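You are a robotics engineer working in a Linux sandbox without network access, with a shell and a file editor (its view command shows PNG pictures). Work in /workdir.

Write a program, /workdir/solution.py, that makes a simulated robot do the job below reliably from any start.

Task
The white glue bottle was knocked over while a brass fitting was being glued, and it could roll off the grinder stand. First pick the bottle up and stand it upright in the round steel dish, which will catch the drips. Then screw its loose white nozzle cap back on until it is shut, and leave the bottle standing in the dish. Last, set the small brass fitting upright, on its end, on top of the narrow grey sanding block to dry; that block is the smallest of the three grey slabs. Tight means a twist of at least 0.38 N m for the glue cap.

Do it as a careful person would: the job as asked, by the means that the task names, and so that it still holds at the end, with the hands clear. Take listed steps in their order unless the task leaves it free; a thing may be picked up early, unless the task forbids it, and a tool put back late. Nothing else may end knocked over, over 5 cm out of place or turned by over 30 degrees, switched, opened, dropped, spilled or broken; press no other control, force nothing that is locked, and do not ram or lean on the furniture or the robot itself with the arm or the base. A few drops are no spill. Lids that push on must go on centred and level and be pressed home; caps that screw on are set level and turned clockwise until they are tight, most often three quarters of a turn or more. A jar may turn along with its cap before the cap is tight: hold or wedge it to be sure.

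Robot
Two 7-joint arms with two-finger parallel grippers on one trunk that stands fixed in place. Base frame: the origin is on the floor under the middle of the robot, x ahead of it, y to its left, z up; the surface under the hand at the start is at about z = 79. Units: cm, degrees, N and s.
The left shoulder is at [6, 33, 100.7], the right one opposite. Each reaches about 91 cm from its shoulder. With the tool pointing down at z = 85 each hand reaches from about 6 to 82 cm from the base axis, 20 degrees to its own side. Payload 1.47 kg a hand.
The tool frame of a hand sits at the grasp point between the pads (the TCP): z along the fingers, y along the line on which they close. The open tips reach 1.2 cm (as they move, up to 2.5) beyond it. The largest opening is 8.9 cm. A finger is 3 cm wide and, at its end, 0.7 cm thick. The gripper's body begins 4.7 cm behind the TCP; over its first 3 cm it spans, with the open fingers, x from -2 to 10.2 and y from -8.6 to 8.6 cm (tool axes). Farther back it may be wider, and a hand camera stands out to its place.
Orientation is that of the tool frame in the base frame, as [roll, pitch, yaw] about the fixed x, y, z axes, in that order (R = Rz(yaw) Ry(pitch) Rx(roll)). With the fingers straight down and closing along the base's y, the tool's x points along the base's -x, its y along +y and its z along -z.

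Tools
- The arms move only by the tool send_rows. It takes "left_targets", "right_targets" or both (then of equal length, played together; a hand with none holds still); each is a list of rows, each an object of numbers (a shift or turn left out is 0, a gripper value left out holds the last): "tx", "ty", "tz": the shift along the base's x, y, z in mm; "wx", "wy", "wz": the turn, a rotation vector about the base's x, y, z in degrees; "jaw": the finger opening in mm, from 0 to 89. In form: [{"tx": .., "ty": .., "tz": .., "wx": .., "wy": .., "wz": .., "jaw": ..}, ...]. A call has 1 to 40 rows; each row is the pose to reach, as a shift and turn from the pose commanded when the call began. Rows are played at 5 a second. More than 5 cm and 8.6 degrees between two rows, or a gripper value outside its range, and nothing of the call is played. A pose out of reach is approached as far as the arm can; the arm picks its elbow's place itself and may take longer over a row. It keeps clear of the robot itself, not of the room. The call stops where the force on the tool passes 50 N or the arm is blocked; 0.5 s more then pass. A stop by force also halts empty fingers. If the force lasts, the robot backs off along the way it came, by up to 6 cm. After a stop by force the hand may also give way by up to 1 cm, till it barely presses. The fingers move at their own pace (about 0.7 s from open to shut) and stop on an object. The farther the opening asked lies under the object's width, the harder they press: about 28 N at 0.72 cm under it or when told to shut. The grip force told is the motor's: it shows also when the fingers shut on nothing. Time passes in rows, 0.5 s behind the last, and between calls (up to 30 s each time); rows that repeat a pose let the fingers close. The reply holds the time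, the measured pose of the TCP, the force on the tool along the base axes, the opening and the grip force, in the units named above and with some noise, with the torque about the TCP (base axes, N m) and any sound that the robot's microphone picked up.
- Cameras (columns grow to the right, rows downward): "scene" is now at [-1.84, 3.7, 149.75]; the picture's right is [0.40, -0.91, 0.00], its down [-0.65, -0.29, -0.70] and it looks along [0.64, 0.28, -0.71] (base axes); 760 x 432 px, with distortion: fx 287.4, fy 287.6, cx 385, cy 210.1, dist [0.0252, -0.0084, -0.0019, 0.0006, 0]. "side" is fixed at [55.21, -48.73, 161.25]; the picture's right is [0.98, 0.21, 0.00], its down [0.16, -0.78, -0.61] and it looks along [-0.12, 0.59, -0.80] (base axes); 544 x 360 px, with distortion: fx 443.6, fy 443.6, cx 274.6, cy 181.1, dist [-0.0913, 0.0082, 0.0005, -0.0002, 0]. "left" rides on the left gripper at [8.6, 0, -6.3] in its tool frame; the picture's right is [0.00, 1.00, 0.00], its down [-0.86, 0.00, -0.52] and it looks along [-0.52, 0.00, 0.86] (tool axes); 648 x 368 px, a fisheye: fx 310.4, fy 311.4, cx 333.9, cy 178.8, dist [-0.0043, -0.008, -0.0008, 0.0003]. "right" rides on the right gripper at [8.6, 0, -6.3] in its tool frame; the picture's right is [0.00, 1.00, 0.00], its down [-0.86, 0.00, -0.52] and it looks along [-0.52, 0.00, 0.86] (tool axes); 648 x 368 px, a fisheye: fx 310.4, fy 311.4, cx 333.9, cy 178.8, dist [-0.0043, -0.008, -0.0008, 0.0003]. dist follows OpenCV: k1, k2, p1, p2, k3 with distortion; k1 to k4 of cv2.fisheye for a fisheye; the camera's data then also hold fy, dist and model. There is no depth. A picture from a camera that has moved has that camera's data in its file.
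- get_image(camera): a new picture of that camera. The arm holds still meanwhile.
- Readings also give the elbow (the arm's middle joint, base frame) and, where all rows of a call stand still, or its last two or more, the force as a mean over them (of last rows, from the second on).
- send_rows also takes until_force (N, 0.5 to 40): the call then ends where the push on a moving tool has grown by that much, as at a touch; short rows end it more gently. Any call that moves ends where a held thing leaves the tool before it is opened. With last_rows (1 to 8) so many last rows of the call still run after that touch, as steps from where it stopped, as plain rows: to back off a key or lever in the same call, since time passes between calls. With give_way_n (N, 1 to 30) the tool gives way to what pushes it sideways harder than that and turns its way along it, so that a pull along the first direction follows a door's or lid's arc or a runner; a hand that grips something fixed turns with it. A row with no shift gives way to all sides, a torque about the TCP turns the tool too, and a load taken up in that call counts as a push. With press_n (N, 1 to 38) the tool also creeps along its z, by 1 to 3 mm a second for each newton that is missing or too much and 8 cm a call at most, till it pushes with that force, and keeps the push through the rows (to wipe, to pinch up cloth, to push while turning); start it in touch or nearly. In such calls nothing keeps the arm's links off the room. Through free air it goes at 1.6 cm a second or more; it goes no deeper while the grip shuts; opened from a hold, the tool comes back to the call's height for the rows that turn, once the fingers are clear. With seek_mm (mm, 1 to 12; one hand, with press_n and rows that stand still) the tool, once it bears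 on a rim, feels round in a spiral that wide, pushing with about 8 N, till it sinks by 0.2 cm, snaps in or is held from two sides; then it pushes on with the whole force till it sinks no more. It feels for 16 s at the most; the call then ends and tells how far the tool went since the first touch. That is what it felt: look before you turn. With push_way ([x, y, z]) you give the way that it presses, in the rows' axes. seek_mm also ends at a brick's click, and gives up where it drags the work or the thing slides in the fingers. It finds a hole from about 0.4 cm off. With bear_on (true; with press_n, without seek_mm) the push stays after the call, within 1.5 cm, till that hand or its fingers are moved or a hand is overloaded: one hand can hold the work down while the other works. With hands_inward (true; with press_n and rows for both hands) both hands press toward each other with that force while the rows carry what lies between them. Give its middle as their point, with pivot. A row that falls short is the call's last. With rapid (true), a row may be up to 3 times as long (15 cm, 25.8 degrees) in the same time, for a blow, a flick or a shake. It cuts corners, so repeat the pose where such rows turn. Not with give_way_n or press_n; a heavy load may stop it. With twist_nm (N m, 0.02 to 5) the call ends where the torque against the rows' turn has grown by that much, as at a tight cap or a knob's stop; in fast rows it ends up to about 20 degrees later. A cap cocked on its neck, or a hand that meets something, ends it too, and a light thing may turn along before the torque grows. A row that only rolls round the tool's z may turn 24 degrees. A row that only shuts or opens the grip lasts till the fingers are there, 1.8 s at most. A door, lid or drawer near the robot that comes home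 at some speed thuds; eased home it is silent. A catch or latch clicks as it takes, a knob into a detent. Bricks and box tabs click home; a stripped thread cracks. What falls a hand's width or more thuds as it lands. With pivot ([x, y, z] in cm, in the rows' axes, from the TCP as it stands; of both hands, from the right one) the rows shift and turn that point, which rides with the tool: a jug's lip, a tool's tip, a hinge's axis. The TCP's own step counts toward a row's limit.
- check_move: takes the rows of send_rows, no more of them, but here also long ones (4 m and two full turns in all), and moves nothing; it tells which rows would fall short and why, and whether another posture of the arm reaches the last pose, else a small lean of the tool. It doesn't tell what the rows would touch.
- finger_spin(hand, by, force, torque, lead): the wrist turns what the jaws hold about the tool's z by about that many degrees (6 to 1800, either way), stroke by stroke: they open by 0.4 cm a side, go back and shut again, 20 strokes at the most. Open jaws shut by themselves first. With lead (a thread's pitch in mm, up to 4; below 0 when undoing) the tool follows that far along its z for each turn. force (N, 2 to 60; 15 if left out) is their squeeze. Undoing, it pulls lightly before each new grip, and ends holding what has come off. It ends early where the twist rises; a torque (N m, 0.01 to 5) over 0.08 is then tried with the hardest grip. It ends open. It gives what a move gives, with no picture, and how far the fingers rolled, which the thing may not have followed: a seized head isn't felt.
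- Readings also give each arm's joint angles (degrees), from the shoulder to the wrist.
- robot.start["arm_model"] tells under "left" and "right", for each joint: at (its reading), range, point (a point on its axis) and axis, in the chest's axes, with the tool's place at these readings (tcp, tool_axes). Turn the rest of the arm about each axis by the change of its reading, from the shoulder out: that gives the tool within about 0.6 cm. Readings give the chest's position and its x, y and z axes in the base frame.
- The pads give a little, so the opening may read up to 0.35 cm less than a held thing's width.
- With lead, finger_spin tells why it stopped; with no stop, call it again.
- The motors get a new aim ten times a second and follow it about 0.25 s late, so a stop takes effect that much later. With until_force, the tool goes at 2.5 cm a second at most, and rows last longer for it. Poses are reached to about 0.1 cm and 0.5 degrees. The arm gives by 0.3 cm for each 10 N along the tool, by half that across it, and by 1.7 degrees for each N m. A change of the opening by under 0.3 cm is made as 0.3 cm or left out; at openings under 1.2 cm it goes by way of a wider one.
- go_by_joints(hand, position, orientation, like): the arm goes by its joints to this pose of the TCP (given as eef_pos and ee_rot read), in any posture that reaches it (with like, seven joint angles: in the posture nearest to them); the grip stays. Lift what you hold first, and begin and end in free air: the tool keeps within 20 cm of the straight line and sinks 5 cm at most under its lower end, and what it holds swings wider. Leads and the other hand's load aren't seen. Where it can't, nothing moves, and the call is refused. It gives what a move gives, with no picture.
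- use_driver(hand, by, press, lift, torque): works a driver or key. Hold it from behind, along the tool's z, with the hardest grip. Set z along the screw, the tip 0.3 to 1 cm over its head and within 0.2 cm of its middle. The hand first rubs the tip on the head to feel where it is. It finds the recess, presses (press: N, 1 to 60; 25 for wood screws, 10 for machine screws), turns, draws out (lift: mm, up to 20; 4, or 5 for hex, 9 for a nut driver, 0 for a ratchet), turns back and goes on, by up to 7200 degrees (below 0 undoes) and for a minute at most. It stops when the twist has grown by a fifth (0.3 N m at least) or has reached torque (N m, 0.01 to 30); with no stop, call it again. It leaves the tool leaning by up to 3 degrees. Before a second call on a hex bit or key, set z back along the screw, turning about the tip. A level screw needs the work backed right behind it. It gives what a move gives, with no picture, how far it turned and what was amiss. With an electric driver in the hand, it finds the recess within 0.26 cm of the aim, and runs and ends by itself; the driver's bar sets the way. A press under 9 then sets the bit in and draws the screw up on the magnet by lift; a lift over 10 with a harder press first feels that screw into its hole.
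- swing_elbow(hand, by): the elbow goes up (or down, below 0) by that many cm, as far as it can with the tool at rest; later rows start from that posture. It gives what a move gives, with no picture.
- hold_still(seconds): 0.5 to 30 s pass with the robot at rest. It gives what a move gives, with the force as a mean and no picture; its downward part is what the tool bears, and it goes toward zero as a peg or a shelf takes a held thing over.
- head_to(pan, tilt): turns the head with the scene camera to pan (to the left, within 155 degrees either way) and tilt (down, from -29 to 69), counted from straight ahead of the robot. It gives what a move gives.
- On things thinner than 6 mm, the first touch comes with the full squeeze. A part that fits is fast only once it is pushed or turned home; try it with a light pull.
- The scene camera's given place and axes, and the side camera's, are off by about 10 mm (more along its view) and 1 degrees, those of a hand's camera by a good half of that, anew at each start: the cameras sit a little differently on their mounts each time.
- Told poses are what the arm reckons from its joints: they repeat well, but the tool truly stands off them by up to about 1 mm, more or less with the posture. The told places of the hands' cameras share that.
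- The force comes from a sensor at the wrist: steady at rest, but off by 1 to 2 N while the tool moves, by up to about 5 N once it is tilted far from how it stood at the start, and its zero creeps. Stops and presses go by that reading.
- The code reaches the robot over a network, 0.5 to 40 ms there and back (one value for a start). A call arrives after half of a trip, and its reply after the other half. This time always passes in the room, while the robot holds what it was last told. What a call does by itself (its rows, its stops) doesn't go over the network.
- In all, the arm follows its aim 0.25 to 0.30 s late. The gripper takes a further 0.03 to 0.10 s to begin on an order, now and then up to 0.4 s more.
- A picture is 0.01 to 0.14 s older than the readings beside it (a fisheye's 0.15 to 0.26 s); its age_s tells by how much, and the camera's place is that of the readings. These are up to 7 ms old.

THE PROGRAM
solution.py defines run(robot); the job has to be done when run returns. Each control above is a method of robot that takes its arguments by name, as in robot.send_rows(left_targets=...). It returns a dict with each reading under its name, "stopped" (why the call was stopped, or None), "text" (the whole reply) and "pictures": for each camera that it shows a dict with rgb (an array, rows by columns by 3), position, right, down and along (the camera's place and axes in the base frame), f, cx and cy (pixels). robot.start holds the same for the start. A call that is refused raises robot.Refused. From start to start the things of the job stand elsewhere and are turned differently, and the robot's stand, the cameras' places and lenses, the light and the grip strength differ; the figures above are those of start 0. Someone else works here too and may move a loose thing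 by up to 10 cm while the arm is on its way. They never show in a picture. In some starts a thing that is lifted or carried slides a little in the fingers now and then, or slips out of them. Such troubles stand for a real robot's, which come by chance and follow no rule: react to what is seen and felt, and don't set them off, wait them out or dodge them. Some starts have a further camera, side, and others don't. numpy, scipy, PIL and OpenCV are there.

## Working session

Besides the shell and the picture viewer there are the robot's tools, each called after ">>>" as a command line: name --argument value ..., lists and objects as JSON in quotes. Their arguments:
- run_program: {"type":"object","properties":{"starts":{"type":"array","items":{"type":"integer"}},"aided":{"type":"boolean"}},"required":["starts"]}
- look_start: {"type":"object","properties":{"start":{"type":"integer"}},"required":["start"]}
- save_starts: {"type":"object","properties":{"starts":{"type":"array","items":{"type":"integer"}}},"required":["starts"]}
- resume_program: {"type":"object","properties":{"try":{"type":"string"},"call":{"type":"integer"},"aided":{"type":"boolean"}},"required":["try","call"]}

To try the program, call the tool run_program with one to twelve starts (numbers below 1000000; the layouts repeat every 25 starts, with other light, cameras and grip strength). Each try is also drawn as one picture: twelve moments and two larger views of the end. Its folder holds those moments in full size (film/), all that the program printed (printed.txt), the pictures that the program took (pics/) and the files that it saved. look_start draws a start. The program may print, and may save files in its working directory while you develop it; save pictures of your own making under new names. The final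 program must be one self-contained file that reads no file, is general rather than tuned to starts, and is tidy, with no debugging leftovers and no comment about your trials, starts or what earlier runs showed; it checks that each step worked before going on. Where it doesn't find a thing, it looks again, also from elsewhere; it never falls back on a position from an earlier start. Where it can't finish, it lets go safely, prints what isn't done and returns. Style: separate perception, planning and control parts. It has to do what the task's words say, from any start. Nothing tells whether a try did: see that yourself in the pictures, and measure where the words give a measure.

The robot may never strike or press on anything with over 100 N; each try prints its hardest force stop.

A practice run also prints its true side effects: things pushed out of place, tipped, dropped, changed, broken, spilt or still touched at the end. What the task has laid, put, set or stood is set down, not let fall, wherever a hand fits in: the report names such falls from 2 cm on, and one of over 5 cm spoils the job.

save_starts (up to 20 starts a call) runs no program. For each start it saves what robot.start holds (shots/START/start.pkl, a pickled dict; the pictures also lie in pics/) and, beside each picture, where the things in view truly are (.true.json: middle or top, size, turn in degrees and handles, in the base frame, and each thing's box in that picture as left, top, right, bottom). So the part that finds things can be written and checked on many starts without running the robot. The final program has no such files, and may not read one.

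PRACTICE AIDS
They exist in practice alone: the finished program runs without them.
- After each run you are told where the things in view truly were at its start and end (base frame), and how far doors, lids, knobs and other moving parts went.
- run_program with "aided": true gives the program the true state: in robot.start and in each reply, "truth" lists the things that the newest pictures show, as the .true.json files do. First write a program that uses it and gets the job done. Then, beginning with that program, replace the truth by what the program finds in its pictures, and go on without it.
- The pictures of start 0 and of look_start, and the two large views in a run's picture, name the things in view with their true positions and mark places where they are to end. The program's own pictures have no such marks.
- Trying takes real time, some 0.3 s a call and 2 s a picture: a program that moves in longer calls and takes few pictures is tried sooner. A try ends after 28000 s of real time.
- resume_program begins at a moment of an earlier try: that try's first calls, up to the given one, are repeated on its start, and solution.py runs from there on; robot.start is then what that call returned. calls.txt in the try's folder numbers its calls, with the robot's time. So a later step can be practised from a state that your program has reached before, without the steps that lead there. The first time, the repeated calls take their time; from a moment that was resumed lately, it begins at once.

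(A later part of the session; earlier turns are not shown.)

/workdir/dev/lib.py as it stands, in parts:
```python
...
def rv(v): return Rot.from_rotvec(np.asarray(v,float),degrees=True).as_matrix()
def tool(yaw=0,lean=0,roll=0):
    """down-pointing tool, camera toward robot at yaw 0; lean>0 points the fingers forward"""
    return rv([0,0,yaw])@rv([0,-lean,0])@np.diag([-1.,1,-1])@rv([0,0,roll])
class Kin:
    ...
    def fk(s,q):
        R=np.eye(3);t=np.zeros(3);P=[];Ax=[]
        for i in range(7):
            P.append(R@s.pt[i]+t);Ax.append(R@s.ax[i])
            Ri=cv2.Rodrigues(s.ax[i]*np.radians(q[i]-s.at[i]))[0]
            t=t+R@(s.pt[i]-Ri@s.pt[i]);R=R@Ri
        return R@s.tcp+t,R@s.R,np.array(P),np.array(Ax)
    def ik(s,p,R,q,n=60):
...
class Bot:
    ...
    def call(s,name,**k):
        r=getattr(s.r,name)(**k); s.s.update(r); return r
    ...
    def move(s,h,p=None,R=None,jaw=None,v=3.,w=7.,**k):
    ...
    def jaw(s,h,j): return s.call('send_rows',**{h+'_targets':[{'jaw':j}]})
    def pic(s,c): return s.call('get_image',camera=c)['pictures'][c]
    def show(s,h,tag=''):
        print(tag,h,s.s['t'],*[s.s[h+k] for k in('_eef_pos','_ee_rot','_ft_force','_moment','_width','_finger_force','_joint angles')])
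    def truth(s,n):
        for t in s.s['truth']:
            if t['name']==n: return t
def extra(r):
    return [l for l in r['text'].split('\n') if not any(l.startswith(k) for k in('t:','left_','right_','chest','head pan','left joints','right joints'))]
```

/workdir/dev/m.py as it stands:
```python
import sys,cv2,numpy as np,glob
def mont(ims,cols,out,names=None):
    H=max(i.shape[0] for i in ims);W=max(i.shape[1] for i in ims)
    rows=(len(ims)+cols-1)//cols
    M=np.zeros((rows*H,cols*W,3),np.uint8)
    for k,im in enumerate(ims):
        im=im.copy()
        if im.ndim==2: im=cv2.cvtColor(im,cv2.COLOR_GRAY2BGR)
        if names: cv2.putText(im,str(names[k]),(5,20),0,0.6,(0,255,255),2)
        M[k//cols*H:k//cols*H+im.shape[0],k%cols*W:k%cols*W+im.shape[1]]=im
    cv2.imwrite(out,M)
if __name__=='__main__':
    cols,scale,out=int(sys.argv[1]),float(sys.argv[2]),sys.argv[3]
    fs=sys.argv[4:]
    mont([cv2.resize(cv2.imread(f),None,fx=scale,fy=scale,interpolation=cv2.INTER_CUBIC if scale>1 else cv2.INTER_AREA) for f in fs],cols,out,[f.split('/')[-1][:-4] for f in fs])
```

View /tmp/a.png

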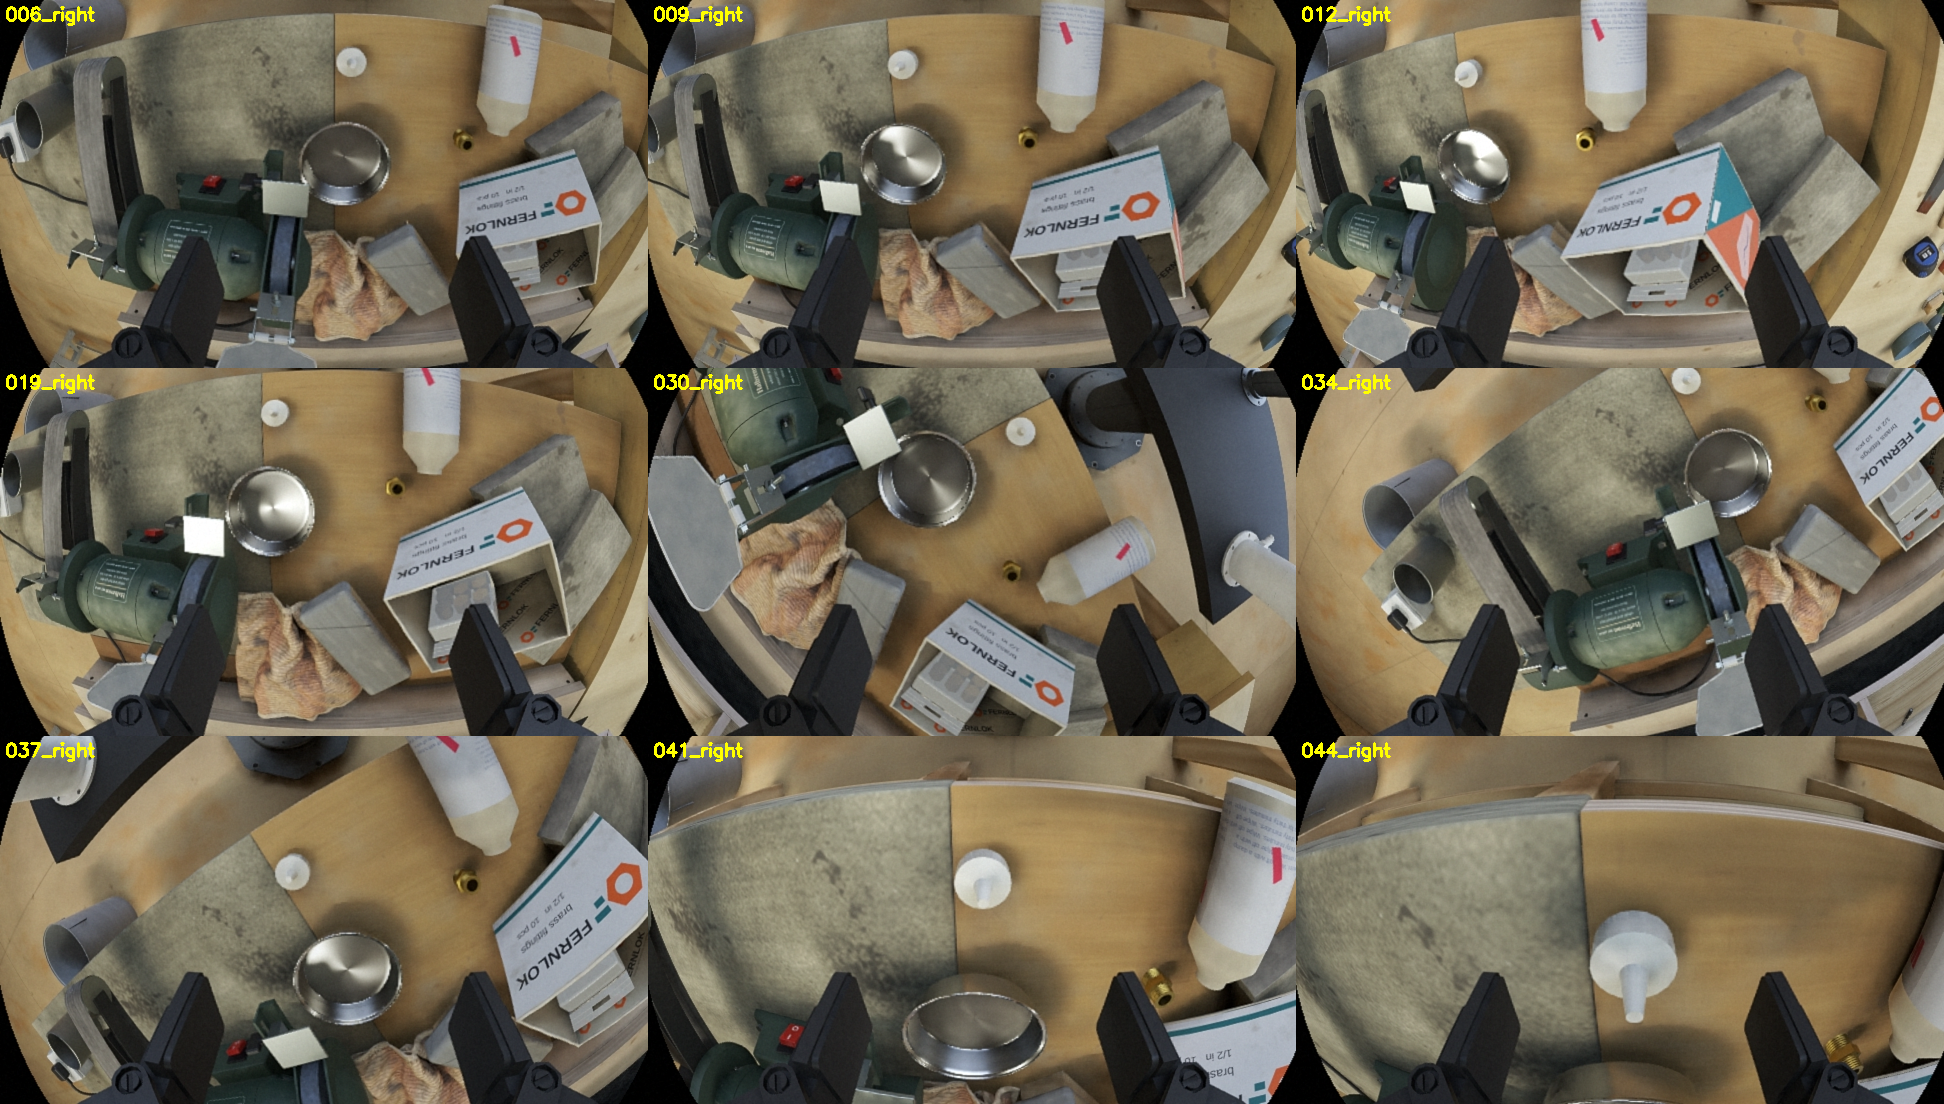

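```bash
cd /workdir; python3 dev/m.py 2 1.5 /tmp/a.png runs/004_start0/pics/{044_right,049_right,052_side,053_scene}.png
```

```text
(no output)
```

View /tmp/a.png

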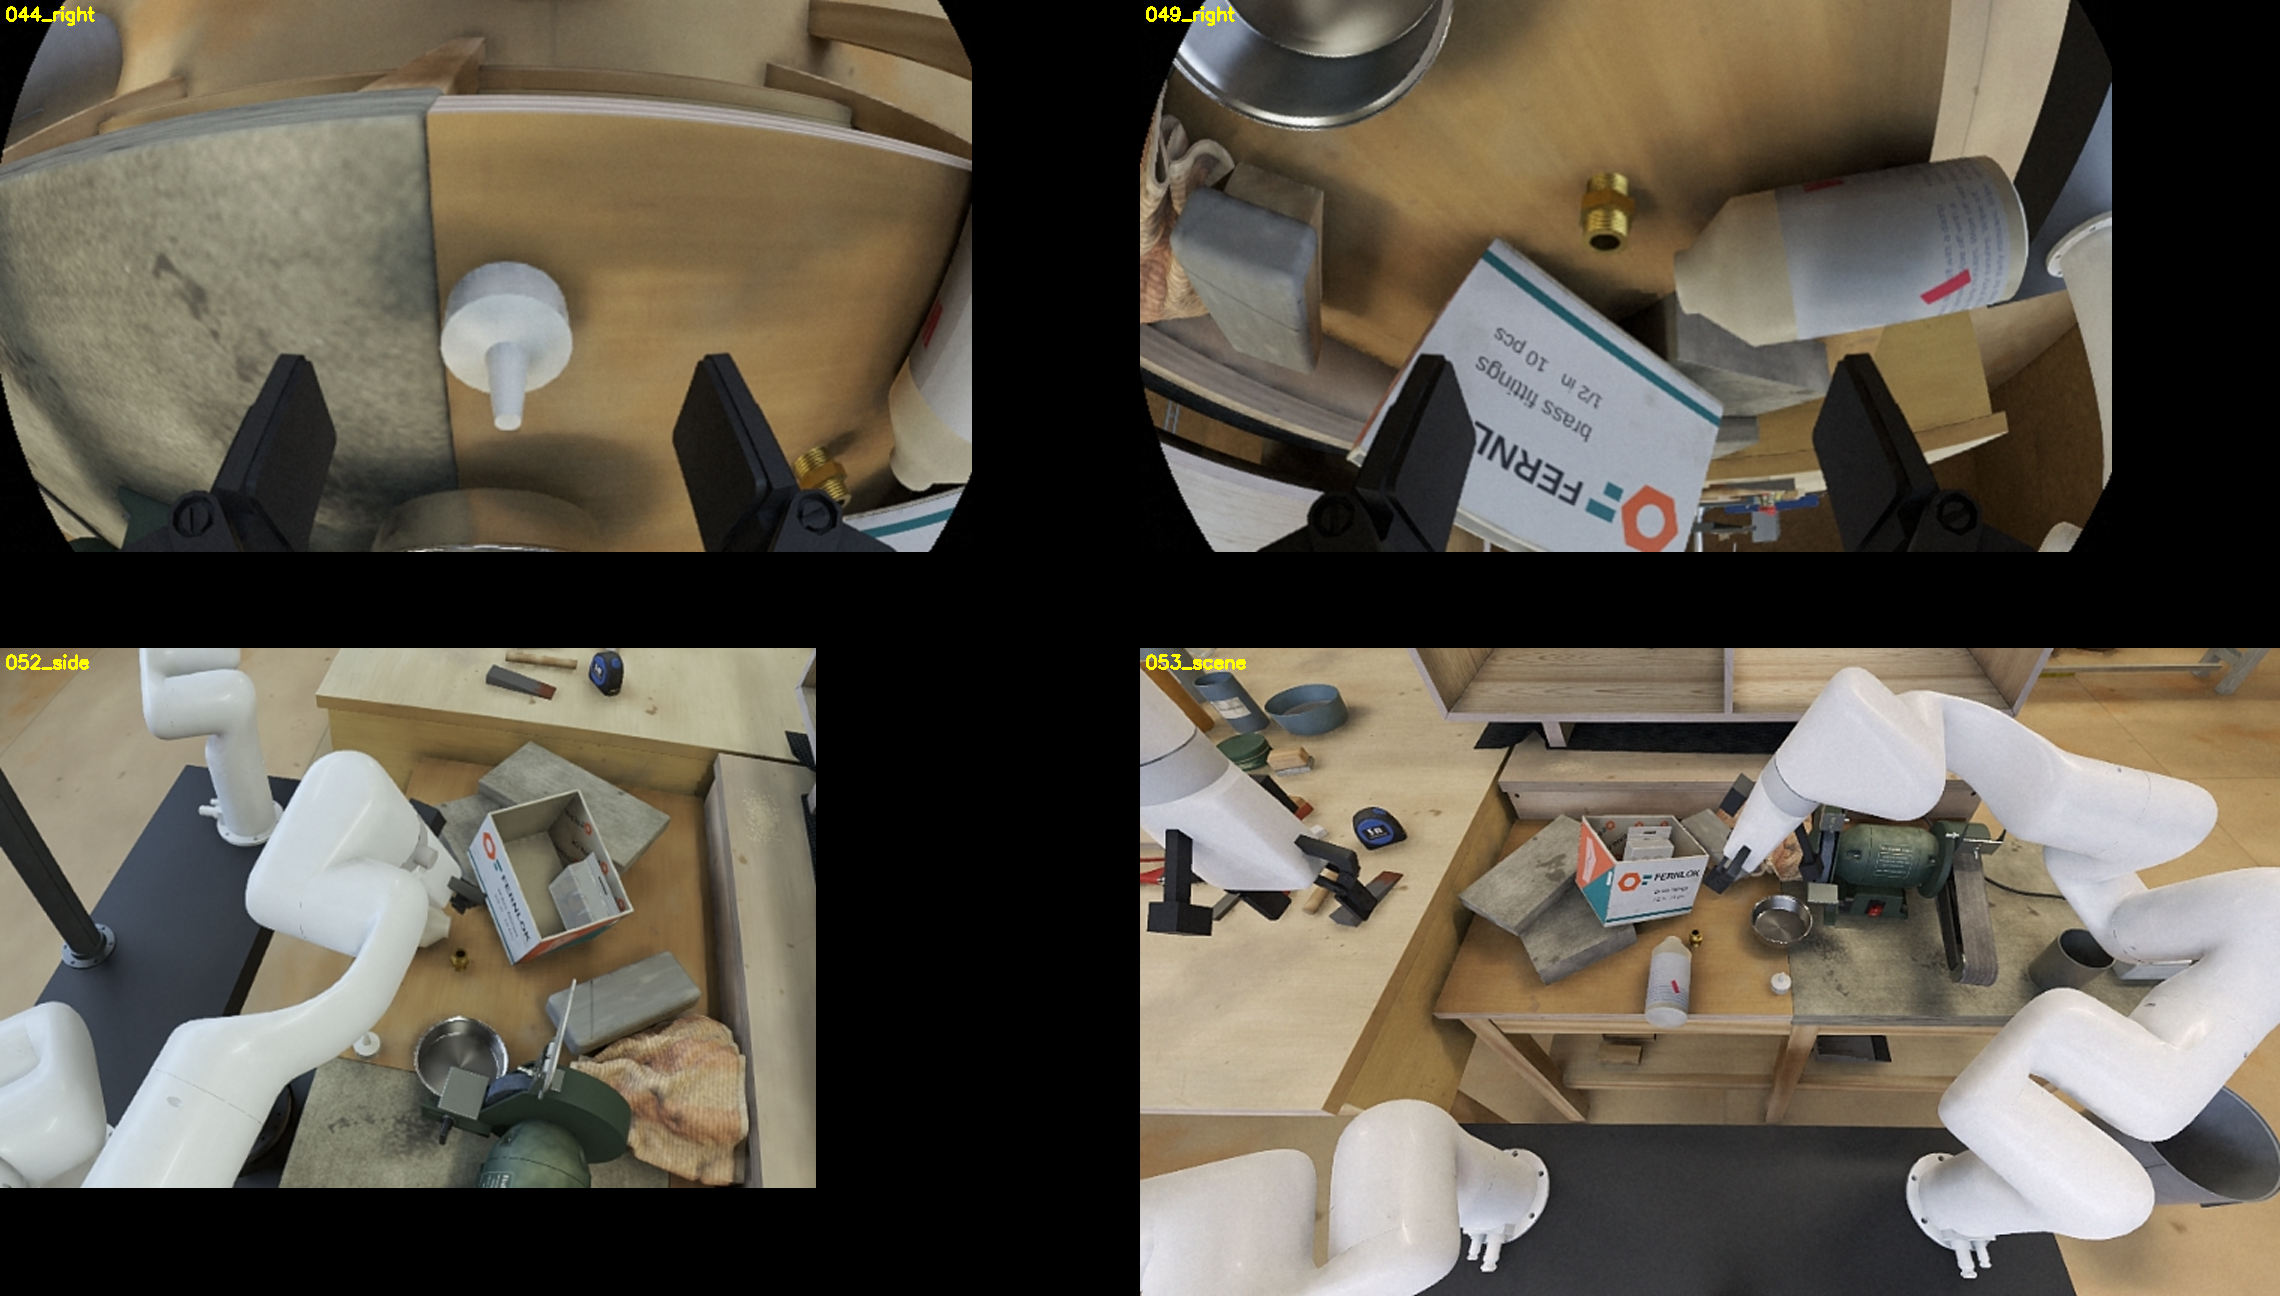

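```bash
cd /workdir; cat > dev/t1.py <<'E'
import sys; sys.path.insert(0,'dev')
from lib import *
np.set_printoptions(precision=0,suppress=True,linewidth=200)
s=pickle.load(open('shots/0/start.pkl','rb'))
K=Kin(s,'left')
def path(q,poses):
    p,R,_,_=K.fk(q)
    for p1,R1 in poses:
        r=Rot.from_matrix(R1@R.T).as_rotvec(degrees=True)
        for t in np.linspace(0,1,15)[1:]:
            q,e=K.ik(p+(np.array(p1)-p)*t,rv(r*t)@R,q)
        p,R,P,_=K.fk(q); print(q,round(e,2),'wrist',P[4],'elbow',P[3])
    return q
for th in (30,40):
  for yaw in (0,-25,-50,-75):
    print(th,yaw)
    path(K.at,[([41,10,100],tool(0,-th)),([41,10,82.6],tool(0,-th)),([41,10,100],tool(0,-th)),([45,0,102],tool(yaw,90-th)),([52.9,-10.7,89],tool(yaw,90-th))])
E
python3 dev/t1.py
```

```text
30 0
[ 143.  -35.  -99.   97.  -12.   99. -131.] 0.0 wrist [ 49.  16. 124.] elbow [ 23.  39. 124.]
[ 149.  -46. -113.  111.  -24.   77. -131.] 0.0 wrist [ 49.  16. 106.] elbow [ 28.  40. 120.]
[ 143.  -34.  -99.   97.  -12.   99. -131.] 0.0 wrist [ 49.  16. 124.] elbow [ 23.  39. 124.]
[ 95. -14. -38. 136. -86.  53. -67.] 0.0 wrist [ 25.   7. 117.] elbow [  9.  36. 130.]
[ 86.  32. -39. 111. -79.  29. -54.] 0.0 wrist [ 34.  -5. 105.] elbow [ 11.  14. 124.]
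30 -25
[ 143.  -35.  -99.   97.  -12.   99. -131.] 0.0 wrist [ 49.  16. 124.] elbow [ 23.  39. 124.]
[ 149.  -46. -113.  111.  -24.   77. -131.] 0.0 wrist [ 49.  16. 106.] elbow [ 28.  40. 120.]
[ 143.  -34.  -99.   97.  -12.   99. -131.] 0.0 wrist [ 49.  16. 124.] elbow [ 23.  39. 124.]
[  84.  -21.  -42.  141. -109.   25.  -72.] 0.01 wrist [ 30.  15. 116.] elbow [  9.  40. 129.]
[  78.   28.  -37.  110. -137.   12.  -18.] 0.0 wrist [ 38.  -1. 108.] elbow [ 13.  17. 125.]
30 -50
[ 143.  -35.  -99.   97.  -12.   99. -131.] 0.0 wrist [ 49.  16. 124.] elbow [ 23.  39. 124.]
[ 149.  -46. -113.  111.  -24.   77. -131.] 0.0 wrist [ 49.  16. 106.] elbow [ 28.  40. 120.]
[ 143.  -34.  -99.   97.  -12.   99. -131.] 0.0 wrist [ 49.  16. 124.] elbow [ 23.  39. 124.]
[  56.  -10.  -30.  150.  -47.  -25. -153.] 0.0 wrist [ 32.  21. 108.] elbow [  8.  35. 130.]
[  55.   32.  -23.  126.  -28.  -42. -154.] 0.0 wrist [39. 10. 95.] elbow [ 19.  18. 123.]
30 -75
[ 143.  -35.  -99.   97.  -12.   99. -131.] 0.0 wrist [ 49.  16. 124.] elbow [ 23.  39. 124.]
[ 149.  -46. -113.  111.  -24.   77. -131.] 0.0 wrist [ 49.  16. 106.] elbow [ 28.  40. 120.]
[ 143.  -34.  -99.   97.  -12.   99. -131.] 0.0 wrist [ 49.  16. 124.] elbow [ 23.  39. 124.]
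[ 118.  -82.  -80.  139.  -81.   31. -175.] 0.24 wrist [ 39.  24. 108.] elbow [ 24.  56. 106.]
[ 145.  -89.  -99.  113. -100.   21. -171.] 0.0 wrist [48. 14. 95.] elbow [ 33.  45. 101.]
40 0
[ 151.  -42. -105.   89.  -10.  107. -129.] 0.0 wrist [ 53.  16. 122.] elbow [ 26.  39. 122.]
[ 154.  -53. -116.  102.  -21.   87. -132.] 0.0 wrist [ 53.  16. 105.] elbow [ 30.  40. 117.]
[ 151.  -41. -105.   89.  -10.  107. -129.] 0.0 wrist [ 53.  16. 122.] elbow [ 26.  39. 122.]
[100. -15. -44. 132. -74.  51. -80.] 0.0 wrist [ 27.   7. 119.] elbow [ 10.  36. 130.]
[ 88.  32. -44. 111. -55.  22. -77.] 0.0 wrist [ 35.  -3. 106.] elbow [ 10.  15. 124.]
40 -25
[ 151.  -42. -105.   89.  -10.  107. -129.] 0.0 wrist [ 53.  16. 122.] elbow [ 26.  39. 122.]
[ 154.  -53. -116.  102.  -21.   87. -132.] 0.0 wrist [ 53.  16. 105.] elbow [ 30.  40. 117.]
[ 151.  -41. -105.   89.  -10.  107. -129.] 0.0 wrist [ 53.  16. 122.] elbow [ 26.  39. 122.]
[ 90. -22. -47. 139. -83.  26. -98.] 0.01 wrist [ 30.  15. 117.] elbow [ 10.  41. 129.]
[  78.   30.  -44.  108. -105.   -3.  -51.] 0.01 wrist [ 41.   1. 109.] elbow [ 13.  16. 124.]
40 -50
[ 151.  -42. -105.   89.  -10.  107. -129.] 0.0 wrist [ 53.  16. 122.] elbow [ 26.  39. 122.]
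[ 154.  -53. -116.  102.  -21.   87. -132.] 0.0 wrist [ 53.  16. 105.] elbow [ 30.  40. 117.]
[ 151.  -41. -105.   89.  -10.  107. -129.] 0.0 wrist [ 53.  16. 122.] elbow [ 26.  39. 122.]
[  99.  -30.  -67.  142.  -70.    8. -139.] 0.0 wrist [ 34.  21. 113.] elbow [ 13.  45. 127.]
[ 175.  -23. -153.  136.   -2.  -28. -175.] 25.12 wrist [40. 20. 98.] elbow [ 22.  32. 126.]
40 -75
[ 151.  -42. -105.   89.  -10.  107. -129.] 0.0 wrist [ 53.  16. 122.] elbow [ 26.  39. 122.]
[ 154.  -53. -116.  102.  -21.   87. -132.] 0.0 wrist [ 53.  16. 105.] elbow [ 30.  40. 117.]
[ 151.  -41. -105.   89.  -10.  107. -129.] 0.0 wrist [ 53.  16. 122.] elbow [ 26.  39. 122.]
[ 121.  -81.  -74.  135.  -76.   45. -175.] 0.15 wrist [ 39.  23. 112.] elbow [ 25.  55. 107.]
[ 147.  -85.  -95.  112.  -93.   33. -173.] 0.0 wrist [48. 12. 99.] elbow [ 33.  44. 103.]
```

```bash
cd /workdir; cat > solution.py <<'E'
import sys; sys.path.insert(0,'/workdir/dev')
from lib import *
def run(robot):
    b=Bot(robot)
    def still(h,tag): 
        r=b.call('hold_still',seconds=0.6); b.show(h,tag); print('   mean',r[h+'_mean force'])
    b.call('head_to',pan=0,tilt=55)
    # cap
    b.move('right',[40,-10,92],tool(0),jaw=55); still('right','above cap')
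    b.move('right',[40,-10,81.8],tool(0),v=1.5,until_force=6); still('right','at cap'); b.pic('right')
    b.jaw('right',25); still('right','gripped'); b.pic('right')
    b.move('right',[40,-10,95],v=2); still('right','lifted'); b.pic('right')
    b.move('right',[32,-25,108],tool(0))
    # bottle
    th=28; R=tool(0,-th); g=np.array([41,10.1,82.6])-0.7*R[:,2]
    b.move('left',g+[0,0,20],R); still('left','above'); b.pic('left')
    b.move('left',g+[0,0,7],R); b.pic('left')
    b.move('left',g,R,v=1.5,until_force=6); still('left','at'); b.pic('left'); b.pic('side')
    b.jaw('left',64); still('left','gripped')
    b.move('left',g+[0,0,3],v=1); still('left','lifted'); b.pic('left')
    b.move('left',g+[-3,0,17],v=2)
    R2=tool(-20,90-th)
    b.move('left',[42,0,100],R2,w=5); still('left','upright'); b.pic('left'); b.pic('side')
    t=np.array([52.9,-10.7,89.3])-0.7*R2[:,2]
    b.move('left',t+[0,0,8],R2,v=2); still('left','over dish'); b.pic('left'); b.pic('side')
    b.move('left',t+[0,0,-1],R2,v=0.5,until_force=4); still('left','down'); b.pic('left'); b.pic('side'); b.pic('scene')
    print(b.truth('wood glue bottle'))
E
```

```text
(no output)
```

>>> run_program --starts '[0]' --aided true

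```text
start 0: the program ran to its end; ended at 48 s after 41 calls; force stops 0; side effects: glue bottle is still touched; glue bottle/cap is still touched; picture: runs/005_start0/film.png
truly, at the start (base frame, cm): wood glue bottle middle [39.3, 10.1, 82.6], turned -90.0 degrees; steel parts dish middle [52.9, -10.7, 81.1], turned -174.0 degrees; brass fitting middle [50.0, 6.0, 80.6], turned -90.0 degrees; grey sanding block middle [73.2, 1.6, 84.0], turned -145.0 degrees; fittings box middle [60.2, 16.6, 89.0], turned -57.0 degrees; eye shield middle [62.0, -18.4, 106.1], turned to 0.0 degrees (shut 100.0, open 0.0); tool rest middle [53.6, -18.5, 88.0], slid to 0.0 (shut 0.0, open 2.2); clear fittings pack middle [66.1, 16.1, 86.8], turned -57.0 degrees; concrete paver middle [57.4, 33.7, 81.5], turned -57.0 degrees; tool rest clamp knob middle [52.7, -22.1, 87.1], turned to 180.0 degrees (shut 0.0, open 180.0); glue cap middle [40.0, -10.0, 81.1], turned -90.0 degrees; grey lapping stone middle [63.5, 37.7, 85.5], turned -31.0 degrees; grinding wheel middle [64.2, -18.7, 89.7], turned to 0.0 degrees (shut 0.0, open 360.0); belt roller middle [37.9, -40.3, 87.9], turned to 0.0 degrees (shut 0.0, open 360.0); grinder switch middle [55.7, -29.5, 82.1], turned to -14.0 degrees (shut -14.0, open 14.0); wide pine packer middle [73.2, 1.8, 80.5], turned -145.0 degrees
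truly, at the end (base frame, cm): wood glue bottle middle [53.0, -10.7, 88.7], turned 169.0 degrees; steel parts dish middle [52.9, -10.7, 81.1], turned -174.0 degrees; brass fitting middle [50.0, 6.0, 80.6], turned -90.0 degrees; grey sanding block middle [73.2, 1.6, 84.0], turned -145.0 degrees; glue cap middle [32.0, -25.0, 107.3], turned -90.0 degrees; tool rest middle [53.6, -18.5, 88.0], slid to 0.0 (shut 0.0, open 2.2); tool rest clamp knob middle [52.7, -22.1, 87.1], turned to 180.0 degrees (shut 0.0, open 180.0); grinding wheel middle [64.2, -18.7, 89.7], turned to 0.0 degrees (shut 0.0, open 360.0); eye shield middle [62.0, -18.4, 106.1], turned to 0.0 degrees (shut 100.0, open 0.0); grinder switch middle [55.7, -29.5, 82.1], turned to -14.0 degrees (shut -14.0, open 14.0); belt roller middle [37.9, -40.3, 87.9], turned to 0.0 degrees (shut 0.0, open 360.0); orange rag middle [77.4, -10.2, 83.1], its own corners [[68.6, -5.3, 79.5], [67.3, -14.6, 79.2], [88.5, -18.3, 80.3], [87.2, 2.5, 81.0]], 49% lying open; wide pine packer middle [73.2, 1.8, 80.5], turned -145.0 degrees; fittings box middle [60.2, 16.6, 89.0], turned -57.0 degrees; clear fittings pack middle [66.1, 16.1, 86.8], turned -57.0 degrees; quench pot middle [42.0, -60.0, 83.5], turned -90.0 degrees
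truly, parts that move: eye shield turns from 100 (shut) to 0 (open) degrees: 0 at the start, 0 to 0 on the way, 0 at the end; tool rest slides from 0 (shut) to 22 (open) mm: 0 at the start, 0 to 0 on the way, 0 at the end; tool rest clamp knob turns from 0 (shut) to 180 (open) degrees: 180 at the start, 180 to 180 on the way, 180 at the end; grinding wheel turns from 0 (shut) to 360 (open) degrees: 0 at the start, 0 to 0 on the way, 0 at the end; belt roller turns from 0 (shut) to 360 (open) degrees: 0 at the start, 0 to 0 on the way, 0 at the end; grinder switch turns from -14 (shut) to 14 (open) degrees: -14 at the start, -14 to -14 on the way, -14 at the end
above cap right 4.5 [39.97, -9.99, 92.03] [-180.0, 0.1, -179.9] [0.2, 0.0, -0.1] [0.0, 0.03, 0.0] 5.5 0.0 [55.3, -8.6, -20.6, 133.9, -3.8, 54.1, -143.0]
   mean [0.09, 0.04, -0.01]
at cap right 10.2 [40.02, -10.01, 81.77] [179.9, 0.1, -179.9] [-0.2, 0.2, -0.4] [-0.03, -0.03, 0.0] 5.5 0.1 [54.3, 3.7, -20.2, 140.5, 2.2, 35.8, -147.7]
   mean [-0.19, 0.14, -0.3]
gripped right 12.6 [40.02, -10.01, 81.77] [179.9, 0.1, -179.9] [-0.3, 0.1, -0.4] [-0.02, -0.03, 0.0] 3.59 26.7 [54.3, 3.8, -20.2, 140.5, 2.2, 35.8, -147.7]
   mean [-0.19, 0.14, -0.27]
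lifted right 15.7 [39.96, -10.05, 95.01] [-180.0, 0.1, -179.9] [0.0, 0.0, -0.1] [-0.01, 0.01, 0.0] 3.59 27.2 [53.1, -10.8, -18.2, 130.9, -3.9, 59.3, -142.9]
   mean [-0.01, 0.12, -0.16]
above left 20.4 [41.28, 10.11, 103.19] [179.9, -27.7, -179.9] [-0.1, 0.5, 0.3] [-0.06, -0.04, 0.04] 8.89 0.1 [142.0, -31.3, -97.9, 94.1, -10.9, 101.3, -131.8]
   mean [-0.41, 0.31, 0.24]
at left 26.6 [41.34, 10.1, 83.25] [179.9, -28.2, -179.9] [-0.6, 0.3, 0.1] [-0.03, -0.08, 0.02] 8.89 0.1 [148.7, -43.3, -112.7, 111.9, -23.2, 75.9, -131.2]
   mean [-0.43, 0.17, 0.3]
gripped left 29.4 [41.35, 10.1, 83.25] [179.9, -28.2, -179.9] [-0.3, 0.3, 0.2] [-0.06, -0.14, 0.01] 7.14 27.7 [148.7, -43.3, -112.7, 111.9, -23.2, 75.9, -131.2]
   mean [-0.36, 0.19, 0.38]
lifted left 31.7 [41.31, 10.17, 86.23] [179.9, -28.0, -179.9] [-0.1, -0.2, -5.2] [0.03, -0.16, 0.01] 7.14 27.3 [146.8, -40.3, -109.8, 111.0, -20.5, 78.9, -131.9]
   mean [-0.22, 0.07, -5.15]
upright left 39.4 [41.87, -0.11, 100.04] [179.5, 61.9, 159.2] [0.1, -0.9, -5.4] [0.08, 0.03, 0.08] 7.14 28.1 [86.0, -22.3, -35.9, 146.9, -108.4, 36.2, -64.6]
   mean [0.2, -0.75, -5.35]
over dish left 42.8 [52.32, -10.51, 97.59] [180.0, 62.1, 160.1] [0.3, -1.1, -5.7] [0.08, 0.02, 0.11] 7.14 28.0 [85.4, 16.6, -43.7, 115.2, -106.8, 14.9, -51.3]
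   mean [0.42, -0.98, -5.59]
STOP stopped in row 16 (left hand): the force on the tool changed by as much as was asked; the commanded pose now lies on the row's line, as far along as the tool got
down left 47.7 [52.37, -10.47, 90.71] [179.9, 62.0, 160.0] [0.3, -0.4, -4.7] [0.05, -0.08, 0.11] 7.14 27.9 [80.2, 24.3, -37.2, 114.2, -121.6, 17.4, -31.7]
   mean [0.26, -0.33, -4.02]
{'name': 'wood glue bottle', 'centre': [53.0, -10.7, 88.7], 'size': [7.2, 7.2, 16.6], 'yaw': 169.0, 'tilt': 0, 'foot_top_z': [80.4, 97.0]}
```

```bash
cd /workdir; ls runs/005_start0/pics/*png | xargs -n1 basename | tr '\n' ' '; f=($(ls runs/005_start0/pics/*png | grep -v 000_)); python3 dev/m.py 3 0.9 /tmp/a.png ${f[1]} ${f[4]} ${f[5]} ${f[6]} ${f[9]} ${f[11]} ${f[12]} ${f[13]} ${f[14]}
```

```text
000_left.png 000_right.png 000_scene.png 000_side.png 007_right.png 010_right.png 014_right.png 019_left.png 021_left.png 025_left.png 026_side.png 032_left.png 037_left.png 038_side.png 041_left.png 042_side.png 046_left.png 047_side.png 048_scene.png 
```

View /tmp/a.png

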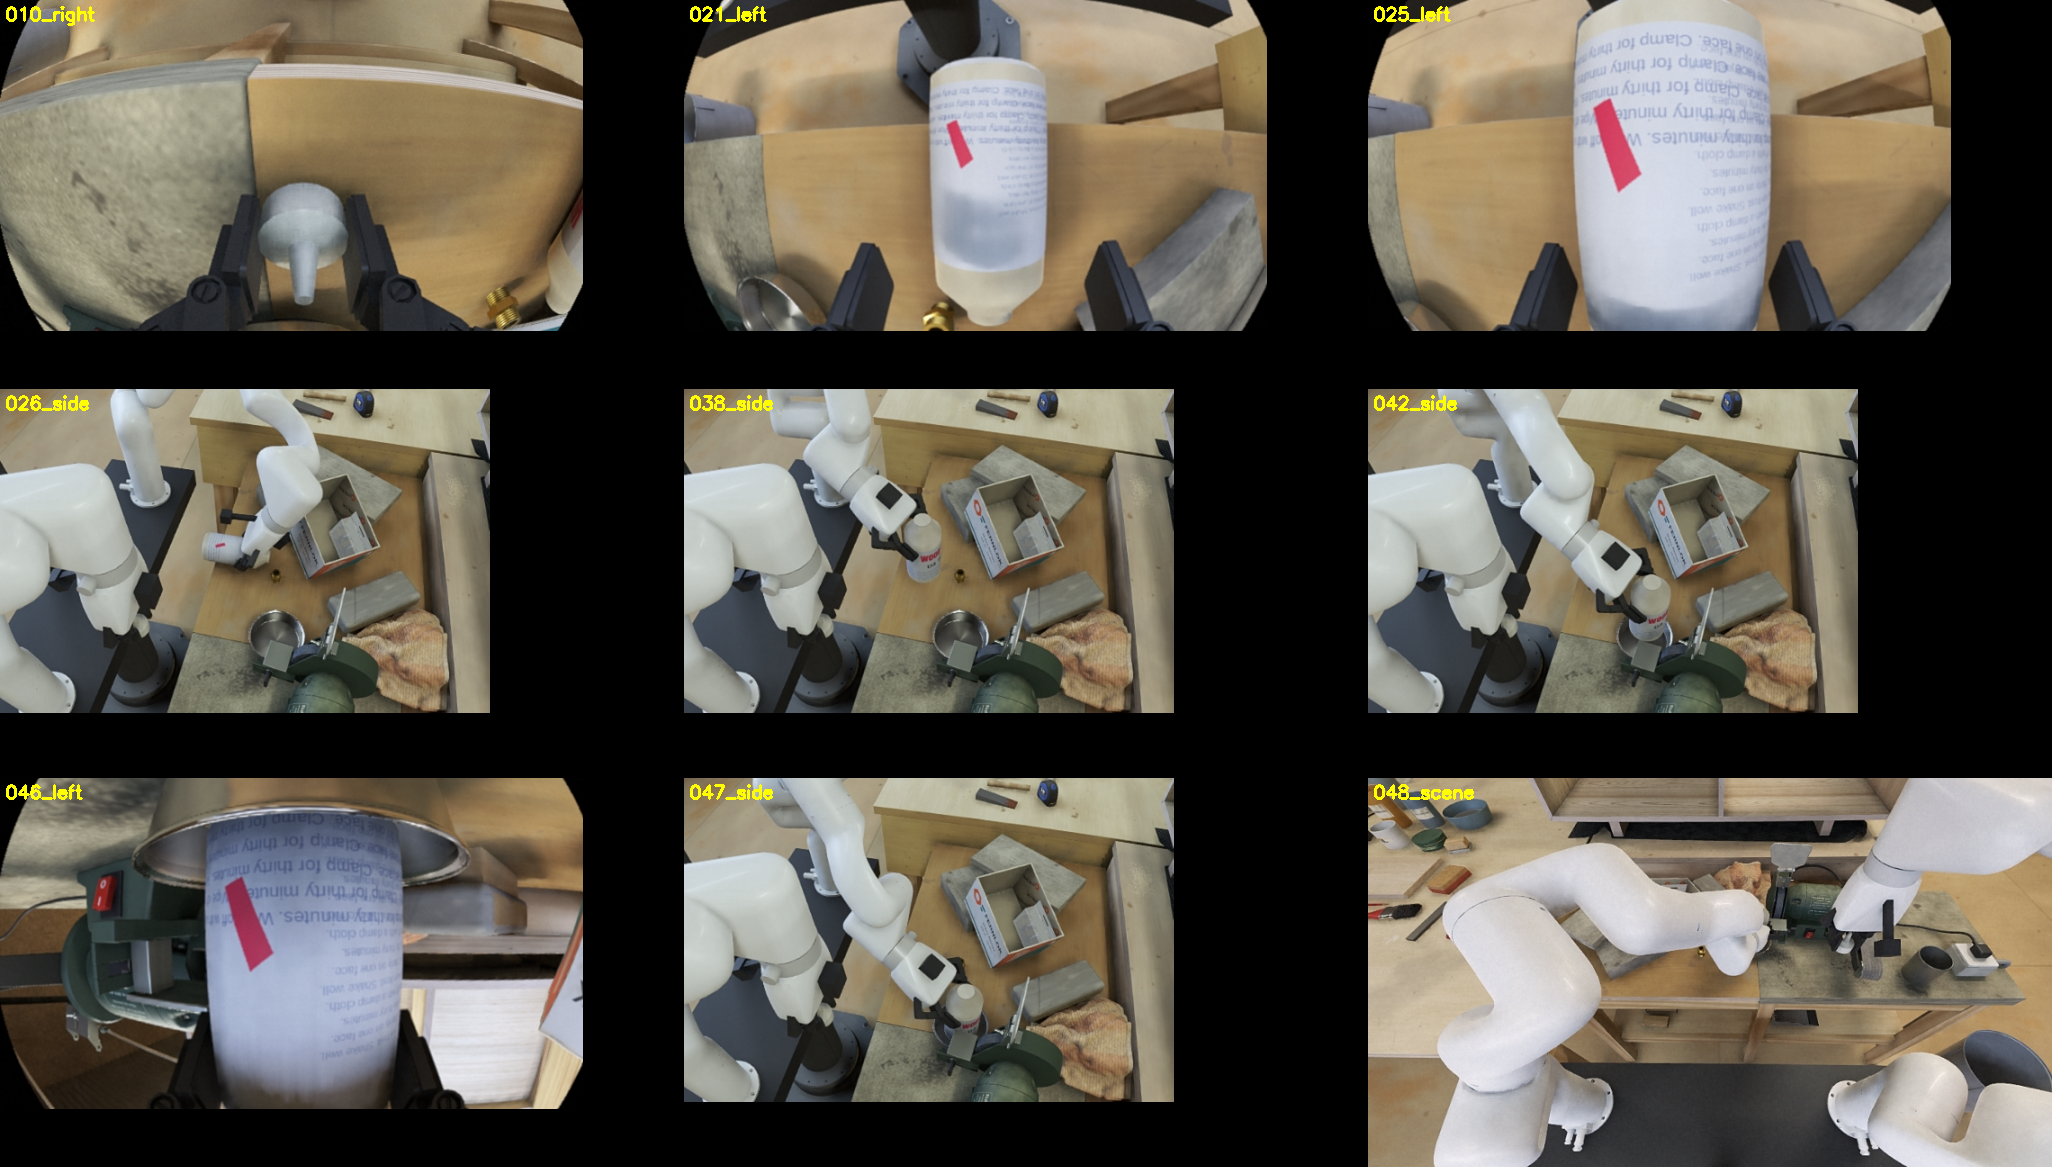

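```bash
cd /workdir; cat > solution.py <<'E'
import sys; sys.path.insert(0,'/workdir/dev')
from lib import *
def run(robot):
    b=Bot(robot)
    def still(h,tag): 
        r=b.call('hold_still',seconds=0.6); b.show(h,tag); print('   mean',r[h+'_mean force'])
    def tr():
        b.pic('side')
        for n in('wood glue bottle','glue cap'): print('      ',b.truth(n))
    still('left','start')
    b.jaw('left',80); still('left','open'); tr()
    b.jaw('left',64); still('left','shut'); tr()
    b.move('right',[45,-15,108],tool(0))
    b.move('right',[53,-10.7,105],tool(0)); still('right','above'); b.pic('right')
    b.move('right',[53,-10.7,101],tool(0)); still('right','above'); b.pic('right')
    b.move('right',[53,-10.7,96],tool(0),v=0.3,until_force=5); still('right','down'); b.pic('right'); tr()
    r=b.call('finger_spin',hand='right',by=90,force=25,torque=0.45,lead=3); print(extra(r)); still('right','spin'); b.show('left'); b.pic('right'); tr()
    r=b.call('finger_spin',hand='right',by=720,force=25,torque=0.45,lead=3); print(extra(r)); still('right','spin'); b.show('left'); b.pic('right'); tr()
E
```

```text
(no output)
```

>>> resume_program --try "005_start0" --call 41 --aided true

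```text
start 0: the program ran to its end; ended at 89 s after 26 calls; force stops 0; side effects: glue bottle is still touched; grinder shield is still touched; picture: runs/006_start0/film.png
truly, at the start (base frame, cm): wood glue bottle middle [39.3, 10.1, 82.6], turned -90.0 degrees; steel parts dish middle [52.9, -10.7, 81.1], turned -174.0 degrees; brass fitting middle [50.0, 6.0, 80.6], turned -90.0 degrees; grey sanding block middle [73.2, 1.6, 84.0], turned -145.0 degrees; fittings box middle [60.2, 16.6, 89.0], turned -57.0 degrees; eye shield middle [62.0, -18.4, 106.1], turned to 0.0 degrees (shut 100.0, open 0.0); tool rest middle [53.6, -18.5, 88.0], slid to 0.0 (shut 0.0, open 2.2); clear fittings pack middle [66.1, 16.1, 86.8], turned -57.0 degrees; concrete paver middle [57.4, 33.7, 81.5], turned -57.0 degrees; tool rest clamp knob middle [52.7, -22.1, 87.1], turned to 180.0 degrees (shut 0.0, open 180.0); glue cap middle [40.0, -10.0, 81.1], turned -90.0 degrees; grey lapping stone middle [63.5, 37.7, 85.5], turned -31.0 degrees; grinding wheel middle [64.2, -18.7, 89.7], turned to 0.0 degrees (shut 0.0, open 360.0); belt roller middle [37.9, -40.3, 87.9], turned to 0.0 degrees (shut 0.0, open 360.0); grinder switch middle [55.7, -29.5, 82.1], turned to -14.0 degrees (shut -14.0, open 14.0); wide pine packer middle [73.2, 1.8, 80.5], turned -145.0 degrees
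truly, at the end (base frame, cm): wood glue bottle middle [53.0, -10.7, 88.7], turned 169.0 degrees; steel parts dish middle [52.9, -10.7, 81.1], turned -174.0 degrees; brass fitting middle [50.0, 6.0, 80.6], turned -90.0 degrees; grey sanding block middle [73.2, 1.6, 84.0], turned -145.0 degrees; glue cap middle [52.9, -10.6, 99.3], turned 77.0 degrees; tool rest middle [53.6, -18.5, 88.0], slid to 0.0 (shut 0.0, open 2.2); tool rest clamp knob middle [52.7, -22.1, 87.1], turned to 180.0 degrees (shut 0.0, open 180.0); eye shield middle [61.6, -18.4, 106.1], turned to 6.2 degrees (shut 100.0, open 0.0); grinding wheel middle [64.2, -18.7, 89.7], turned to 0.0 degrees (shut 0.0, open 360.0); grinder switch middle [55.7, -29.5, 82.1], turned to -14.0 degrees (shut -14.0, open 14.0); orange rag middle [77.4, -10.2, 83.1], its own corners [[68.6, -5.3, 79.5], [67.3, -14.6, 79.2], [88.5, -18.3, 80.3], [87.2, 2.5, 81.0]], 49% lying open; wide pine packer middle [73.2, 1.8, 80.5], turned -145.0 degrees; fittings box middle [60.2, 16.6, 89.0], turned -57.0 degrees; clear fittings pack middle [66.1, 16.1, 86.8], turned -57.0 degrees; belt roller middle [37.9, -40.3, 87.9], turned to 0.0 degrees (shut 0.0, open 360.0); grinder cord middle [73.8, -48.3, 81.2]
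truly, parts that move: eye shield turns from 100 (shut) to 0 (open) degrees: 0 at the start, 0 to 6.2 on the way, 6.2 at the end; tool rest slides from 0 (shut) to 22 (open) mm: 0 at the start, 0 to 0 on the way, 0 at the end; tool rest clamp knob turns from 0 (shut) to 180 (open) degrees: 180 at the start, 180 to 180 on the way, 180 at the end; grinding wheel turns from 0 (shut) to 360 (open) degrees: 0 at the start, 0 to 0 on the way, 0 at the end; belt roller turns from 0 (shut) to 360 (open) degrees: 0 at the start, 0 to 0 on the way, 0 at the end; grinder switch turns from -14 (shut) to 14 (open) degrees: -14 at the start, -14 to -14 on the way, -14 at the end
: [80.4, 97.0]}
       {'name': 'glue cap', 'centre': [32.0, -25.0, 107.3], 'size': [3.6, 3.6, 4.2], 'yaw': -90.0, 'tilt': 0, 'foot_top_z': [105.2, 109.4]}
above right 58.1 [52.93, -10.7, 105.01] [180.0, 0.1, 180.0] [0.1, 0.1, 0.0] [0.0, 0.02, 0.0] 3.59 26.7 [51.2, 8.8, -28.3, 93.7, 4.2, 78.4, -157.6]
   mean [0.09, 0.06, -0.03]
above right 60.4 [53.01, -10.7, 101.06] [180.0, 0.1, 180.0] [-0.1, 0.2, -0.1] [-0.02, -0.01, 0.01] 3.59 26.8 [50.8, 9.3, -27.5, 99.6, 4.4, 72.1, -157.8]
   mean [-0.04, 0.17, -0.02]
STOP stopped in row 6 (right hand): the force on the tool changed by as much as was asked; the commanded pose now lies on the row's line, as far along as the tool got
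down right 63.3 [52.98, -10.66, 100.1] [179.8, 0.1, 180.0] [0.2, 2.1, 0.1] [0.09, -0.03, 0.01] 3.59 27.2 [50.5, 9.4, -27.2, 101.1, 4.6, 70.5, -158.0]
   mean [0.16, 1.58, 0.22]
       {'name': 'wood glue bottle', 'centre': [53.0, -10.7, 88.7], 'size': [7.2, 7.2, 16.6], 'yaw': 169.0, 'tilt': 0, 'foot_top_z': [80.4, 97.0]}
       {'name': 'glue cap', 'centre': [53.0, -10.8, 99.5], 'size': [3.6, 3.6, 4.2], 'yaw': -90.0, 'tilt': 0, 'foot_top_z': [97.4, 101.6]}
['fingers rolled: 90.0', 'strokes: 2']
spin right 71.8 [53.03, -10.75, 100.04] [180.0, -0.1, 90.0] [-0.1, 0.2, 0.1] [-0.03, -0.01, 0.01] 5.34 0.1 [38.3, 8.8, -14.1, 101.0, 2.4, 70.4, -66.4]
   mean [-0.08, 0.17, 0.05]
 left 71.8 [52.34, -10.5, 90.7] [-179.5, 62.0, 160.6] [-0.1, -1.3, -0.2] [0.06, -0.02, 0.13] 7.14 28.3 [80.0, 24.3, -37.0, 114.2, -122.0, 17.3, -31.1]
       {'name': 'wood glue bottle', 'centre': [53.0, -10.7, 88.7], 'size': [7.2, 7.2, 16.6], 'yaw': 169.0, 'tilt': 0, 'foot_top_z': [80.4, 97.0]}
       {'name': 'glue cap', 'centre': [53.0, -10.7, 99.3], 'size': [3.6, 3.6, 4.2], 'yaw': -180.0, 'tilt': 0, 'foot_top_z': [97.2, 101.4]}
['fingers rolled: 84.0', 'strokes: 3', 'stopped: the twist at the wrist rose to the torque asked for']
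spin right 89.3 [53.1, -10.28, 99.9] [178.5, -0.1, -11.9] [0.1, 1.8, 0.0] [-0.16, 0.03, 0.15] 5.34 0.1 [41.8, 10.2, -16.9, 99.5, 1.8, 71.6, 36.4]
   mean [0.14, 1.8, 0.07]
 left 89.3 [52.36, -10.48, 90.7] [-179.9, 61.7, 160.2] [0.5, -1.0, 0.6] [0.2, 0.08, 0.1] 7.14 27.6 [80.1, 24.3, -37.1, 114.1, -121.5, 17.0, -31.8]
       {'name': 'wood glue bottle', 'centre': [53.0, -10.7, 88.7], 'size': [7.2, 7.2, 16.6], 'yaw': 169.0, 'tilt': 1, 'foot_top_z': [80.4, 97.1]}
       {'name': 'glue cap', 'centre': [52.9, -10.6, 99.3], 'size': [3.6, 3.6, 4.2], 'yaw': 77.0, 'tilt': 1, 'foot_top_z': [97.1, 101.4]}
```

```bash
cd /workdir; head -12 runs/006_start0/printed.txt | cut -c1-220; ls runs/006_start0/pics/*png | xargs -n1 basename | tr '\n' ' '; cat > dev/crop.py <<'E'
import sys,cv2
from m import mont
cols,scale,out=int(sys.argv[1]),float(sys.argv[2]),sys.argv[3]
x0,y0,x1,y1=map(int,sys.argv[4].split(','))
fs=sys.argv[5:]
mont([cv2.resize(cv2.imread(f)[y0:y1,x0:x1],None,fx=scale,fy=scale,interpolation=cv2.INTER_CUBIC) for f in fs],cols,out,[f.split('/')[-1][:-4] for f in fs])
E
python3 dev/crop.py 3 1.8 /tmp/a.png 190,70,480,368 $(ls runs/006_start0/pics/*right.png | grep -v 000_ | tail -5)
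```

```text
start left 49.0 [52.38, -10.48, 90.71] [179.9, 62.0, 160.1] [0.1, -0.2, -4.5] [0.05, -0.02, 0.06] 7.14 27.7 [80.2, 24.3, -37.2, 114.2, -121.6, 17.3, -31.7]
   mean [0.18, -0.44, -4.45]
open left 51.1 [52.38, -10.48, 90.71] [179.9, 62.0, 160.1] [-0.2, -1.0, -0.3] [0.08, -0.05, 0.12] 7.96 0.1 [80.2, 24.3, -37.2, 114.2, -121.6, 17.3, -31.6]
   mean [0.02, -1.08, -0.05]
       {'name': 'wood glue bottle', 'centre': [53.0, -10.7, 88.7], 'size': [7.2, 7.2, 16.6], 'yaw': 169.0, 'tilt': 0, 'foot_top_z': [80.4, 97.0]}
       {'name': 'glue cap', 'centre': [32.0, -25.0, 107.3], 'size': [3.6, 3.6, 4.2], 'yaw': -90.0, 'tilt': 0, 'foot_top_z': [105.2, 109.4]}
shut left 53.8 [52.38, -10.45, 90.72] [179.9, 62.0, 160.1] [0.1, -1.1, 0.1] [0.1, 0.04, 0.13] 7.14 27.5 [80.2, 24.3, -37.2, 114.2, -121.5, 17.4, -31.7]
   mean [0.03, -1.12, 0.08]
       {'name': 'wood glue bottle', 'centre': [53.0, -10.7, 88.7], 'size': [7.2, 7.2, 16.6], 'yaw': 169.0, 'tilt': 0, 'foot_top_z': [80.4, 97.0]}
       {'name': 'glue cap', 'centre': [32.0, -25.0, 107.3], 'size': [3.6, 3.6, 4.2], 'yaw': -90.0, 'tilt': 0, 'foot_top_z': [105.2, 109.4]}
above right 58.1 [52.93, -10.7, 105.01] [180.0, 0.1, 180.0] [0.1, 0.1, 0.0] [0.0, 0.02, 0.0] 3.59 26.7 [51.2, 8.8, -28.3, 93.7, 4.2, 78.4, -157.6]
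   mean [0.09, 0.06, -0.03]
049_scene.png 053_side.png 057_side.png 061_right.png 065_right.png 068_right.png 069_side.png 073_right.png 074_side.png 078_right.png 079_side.png 
```

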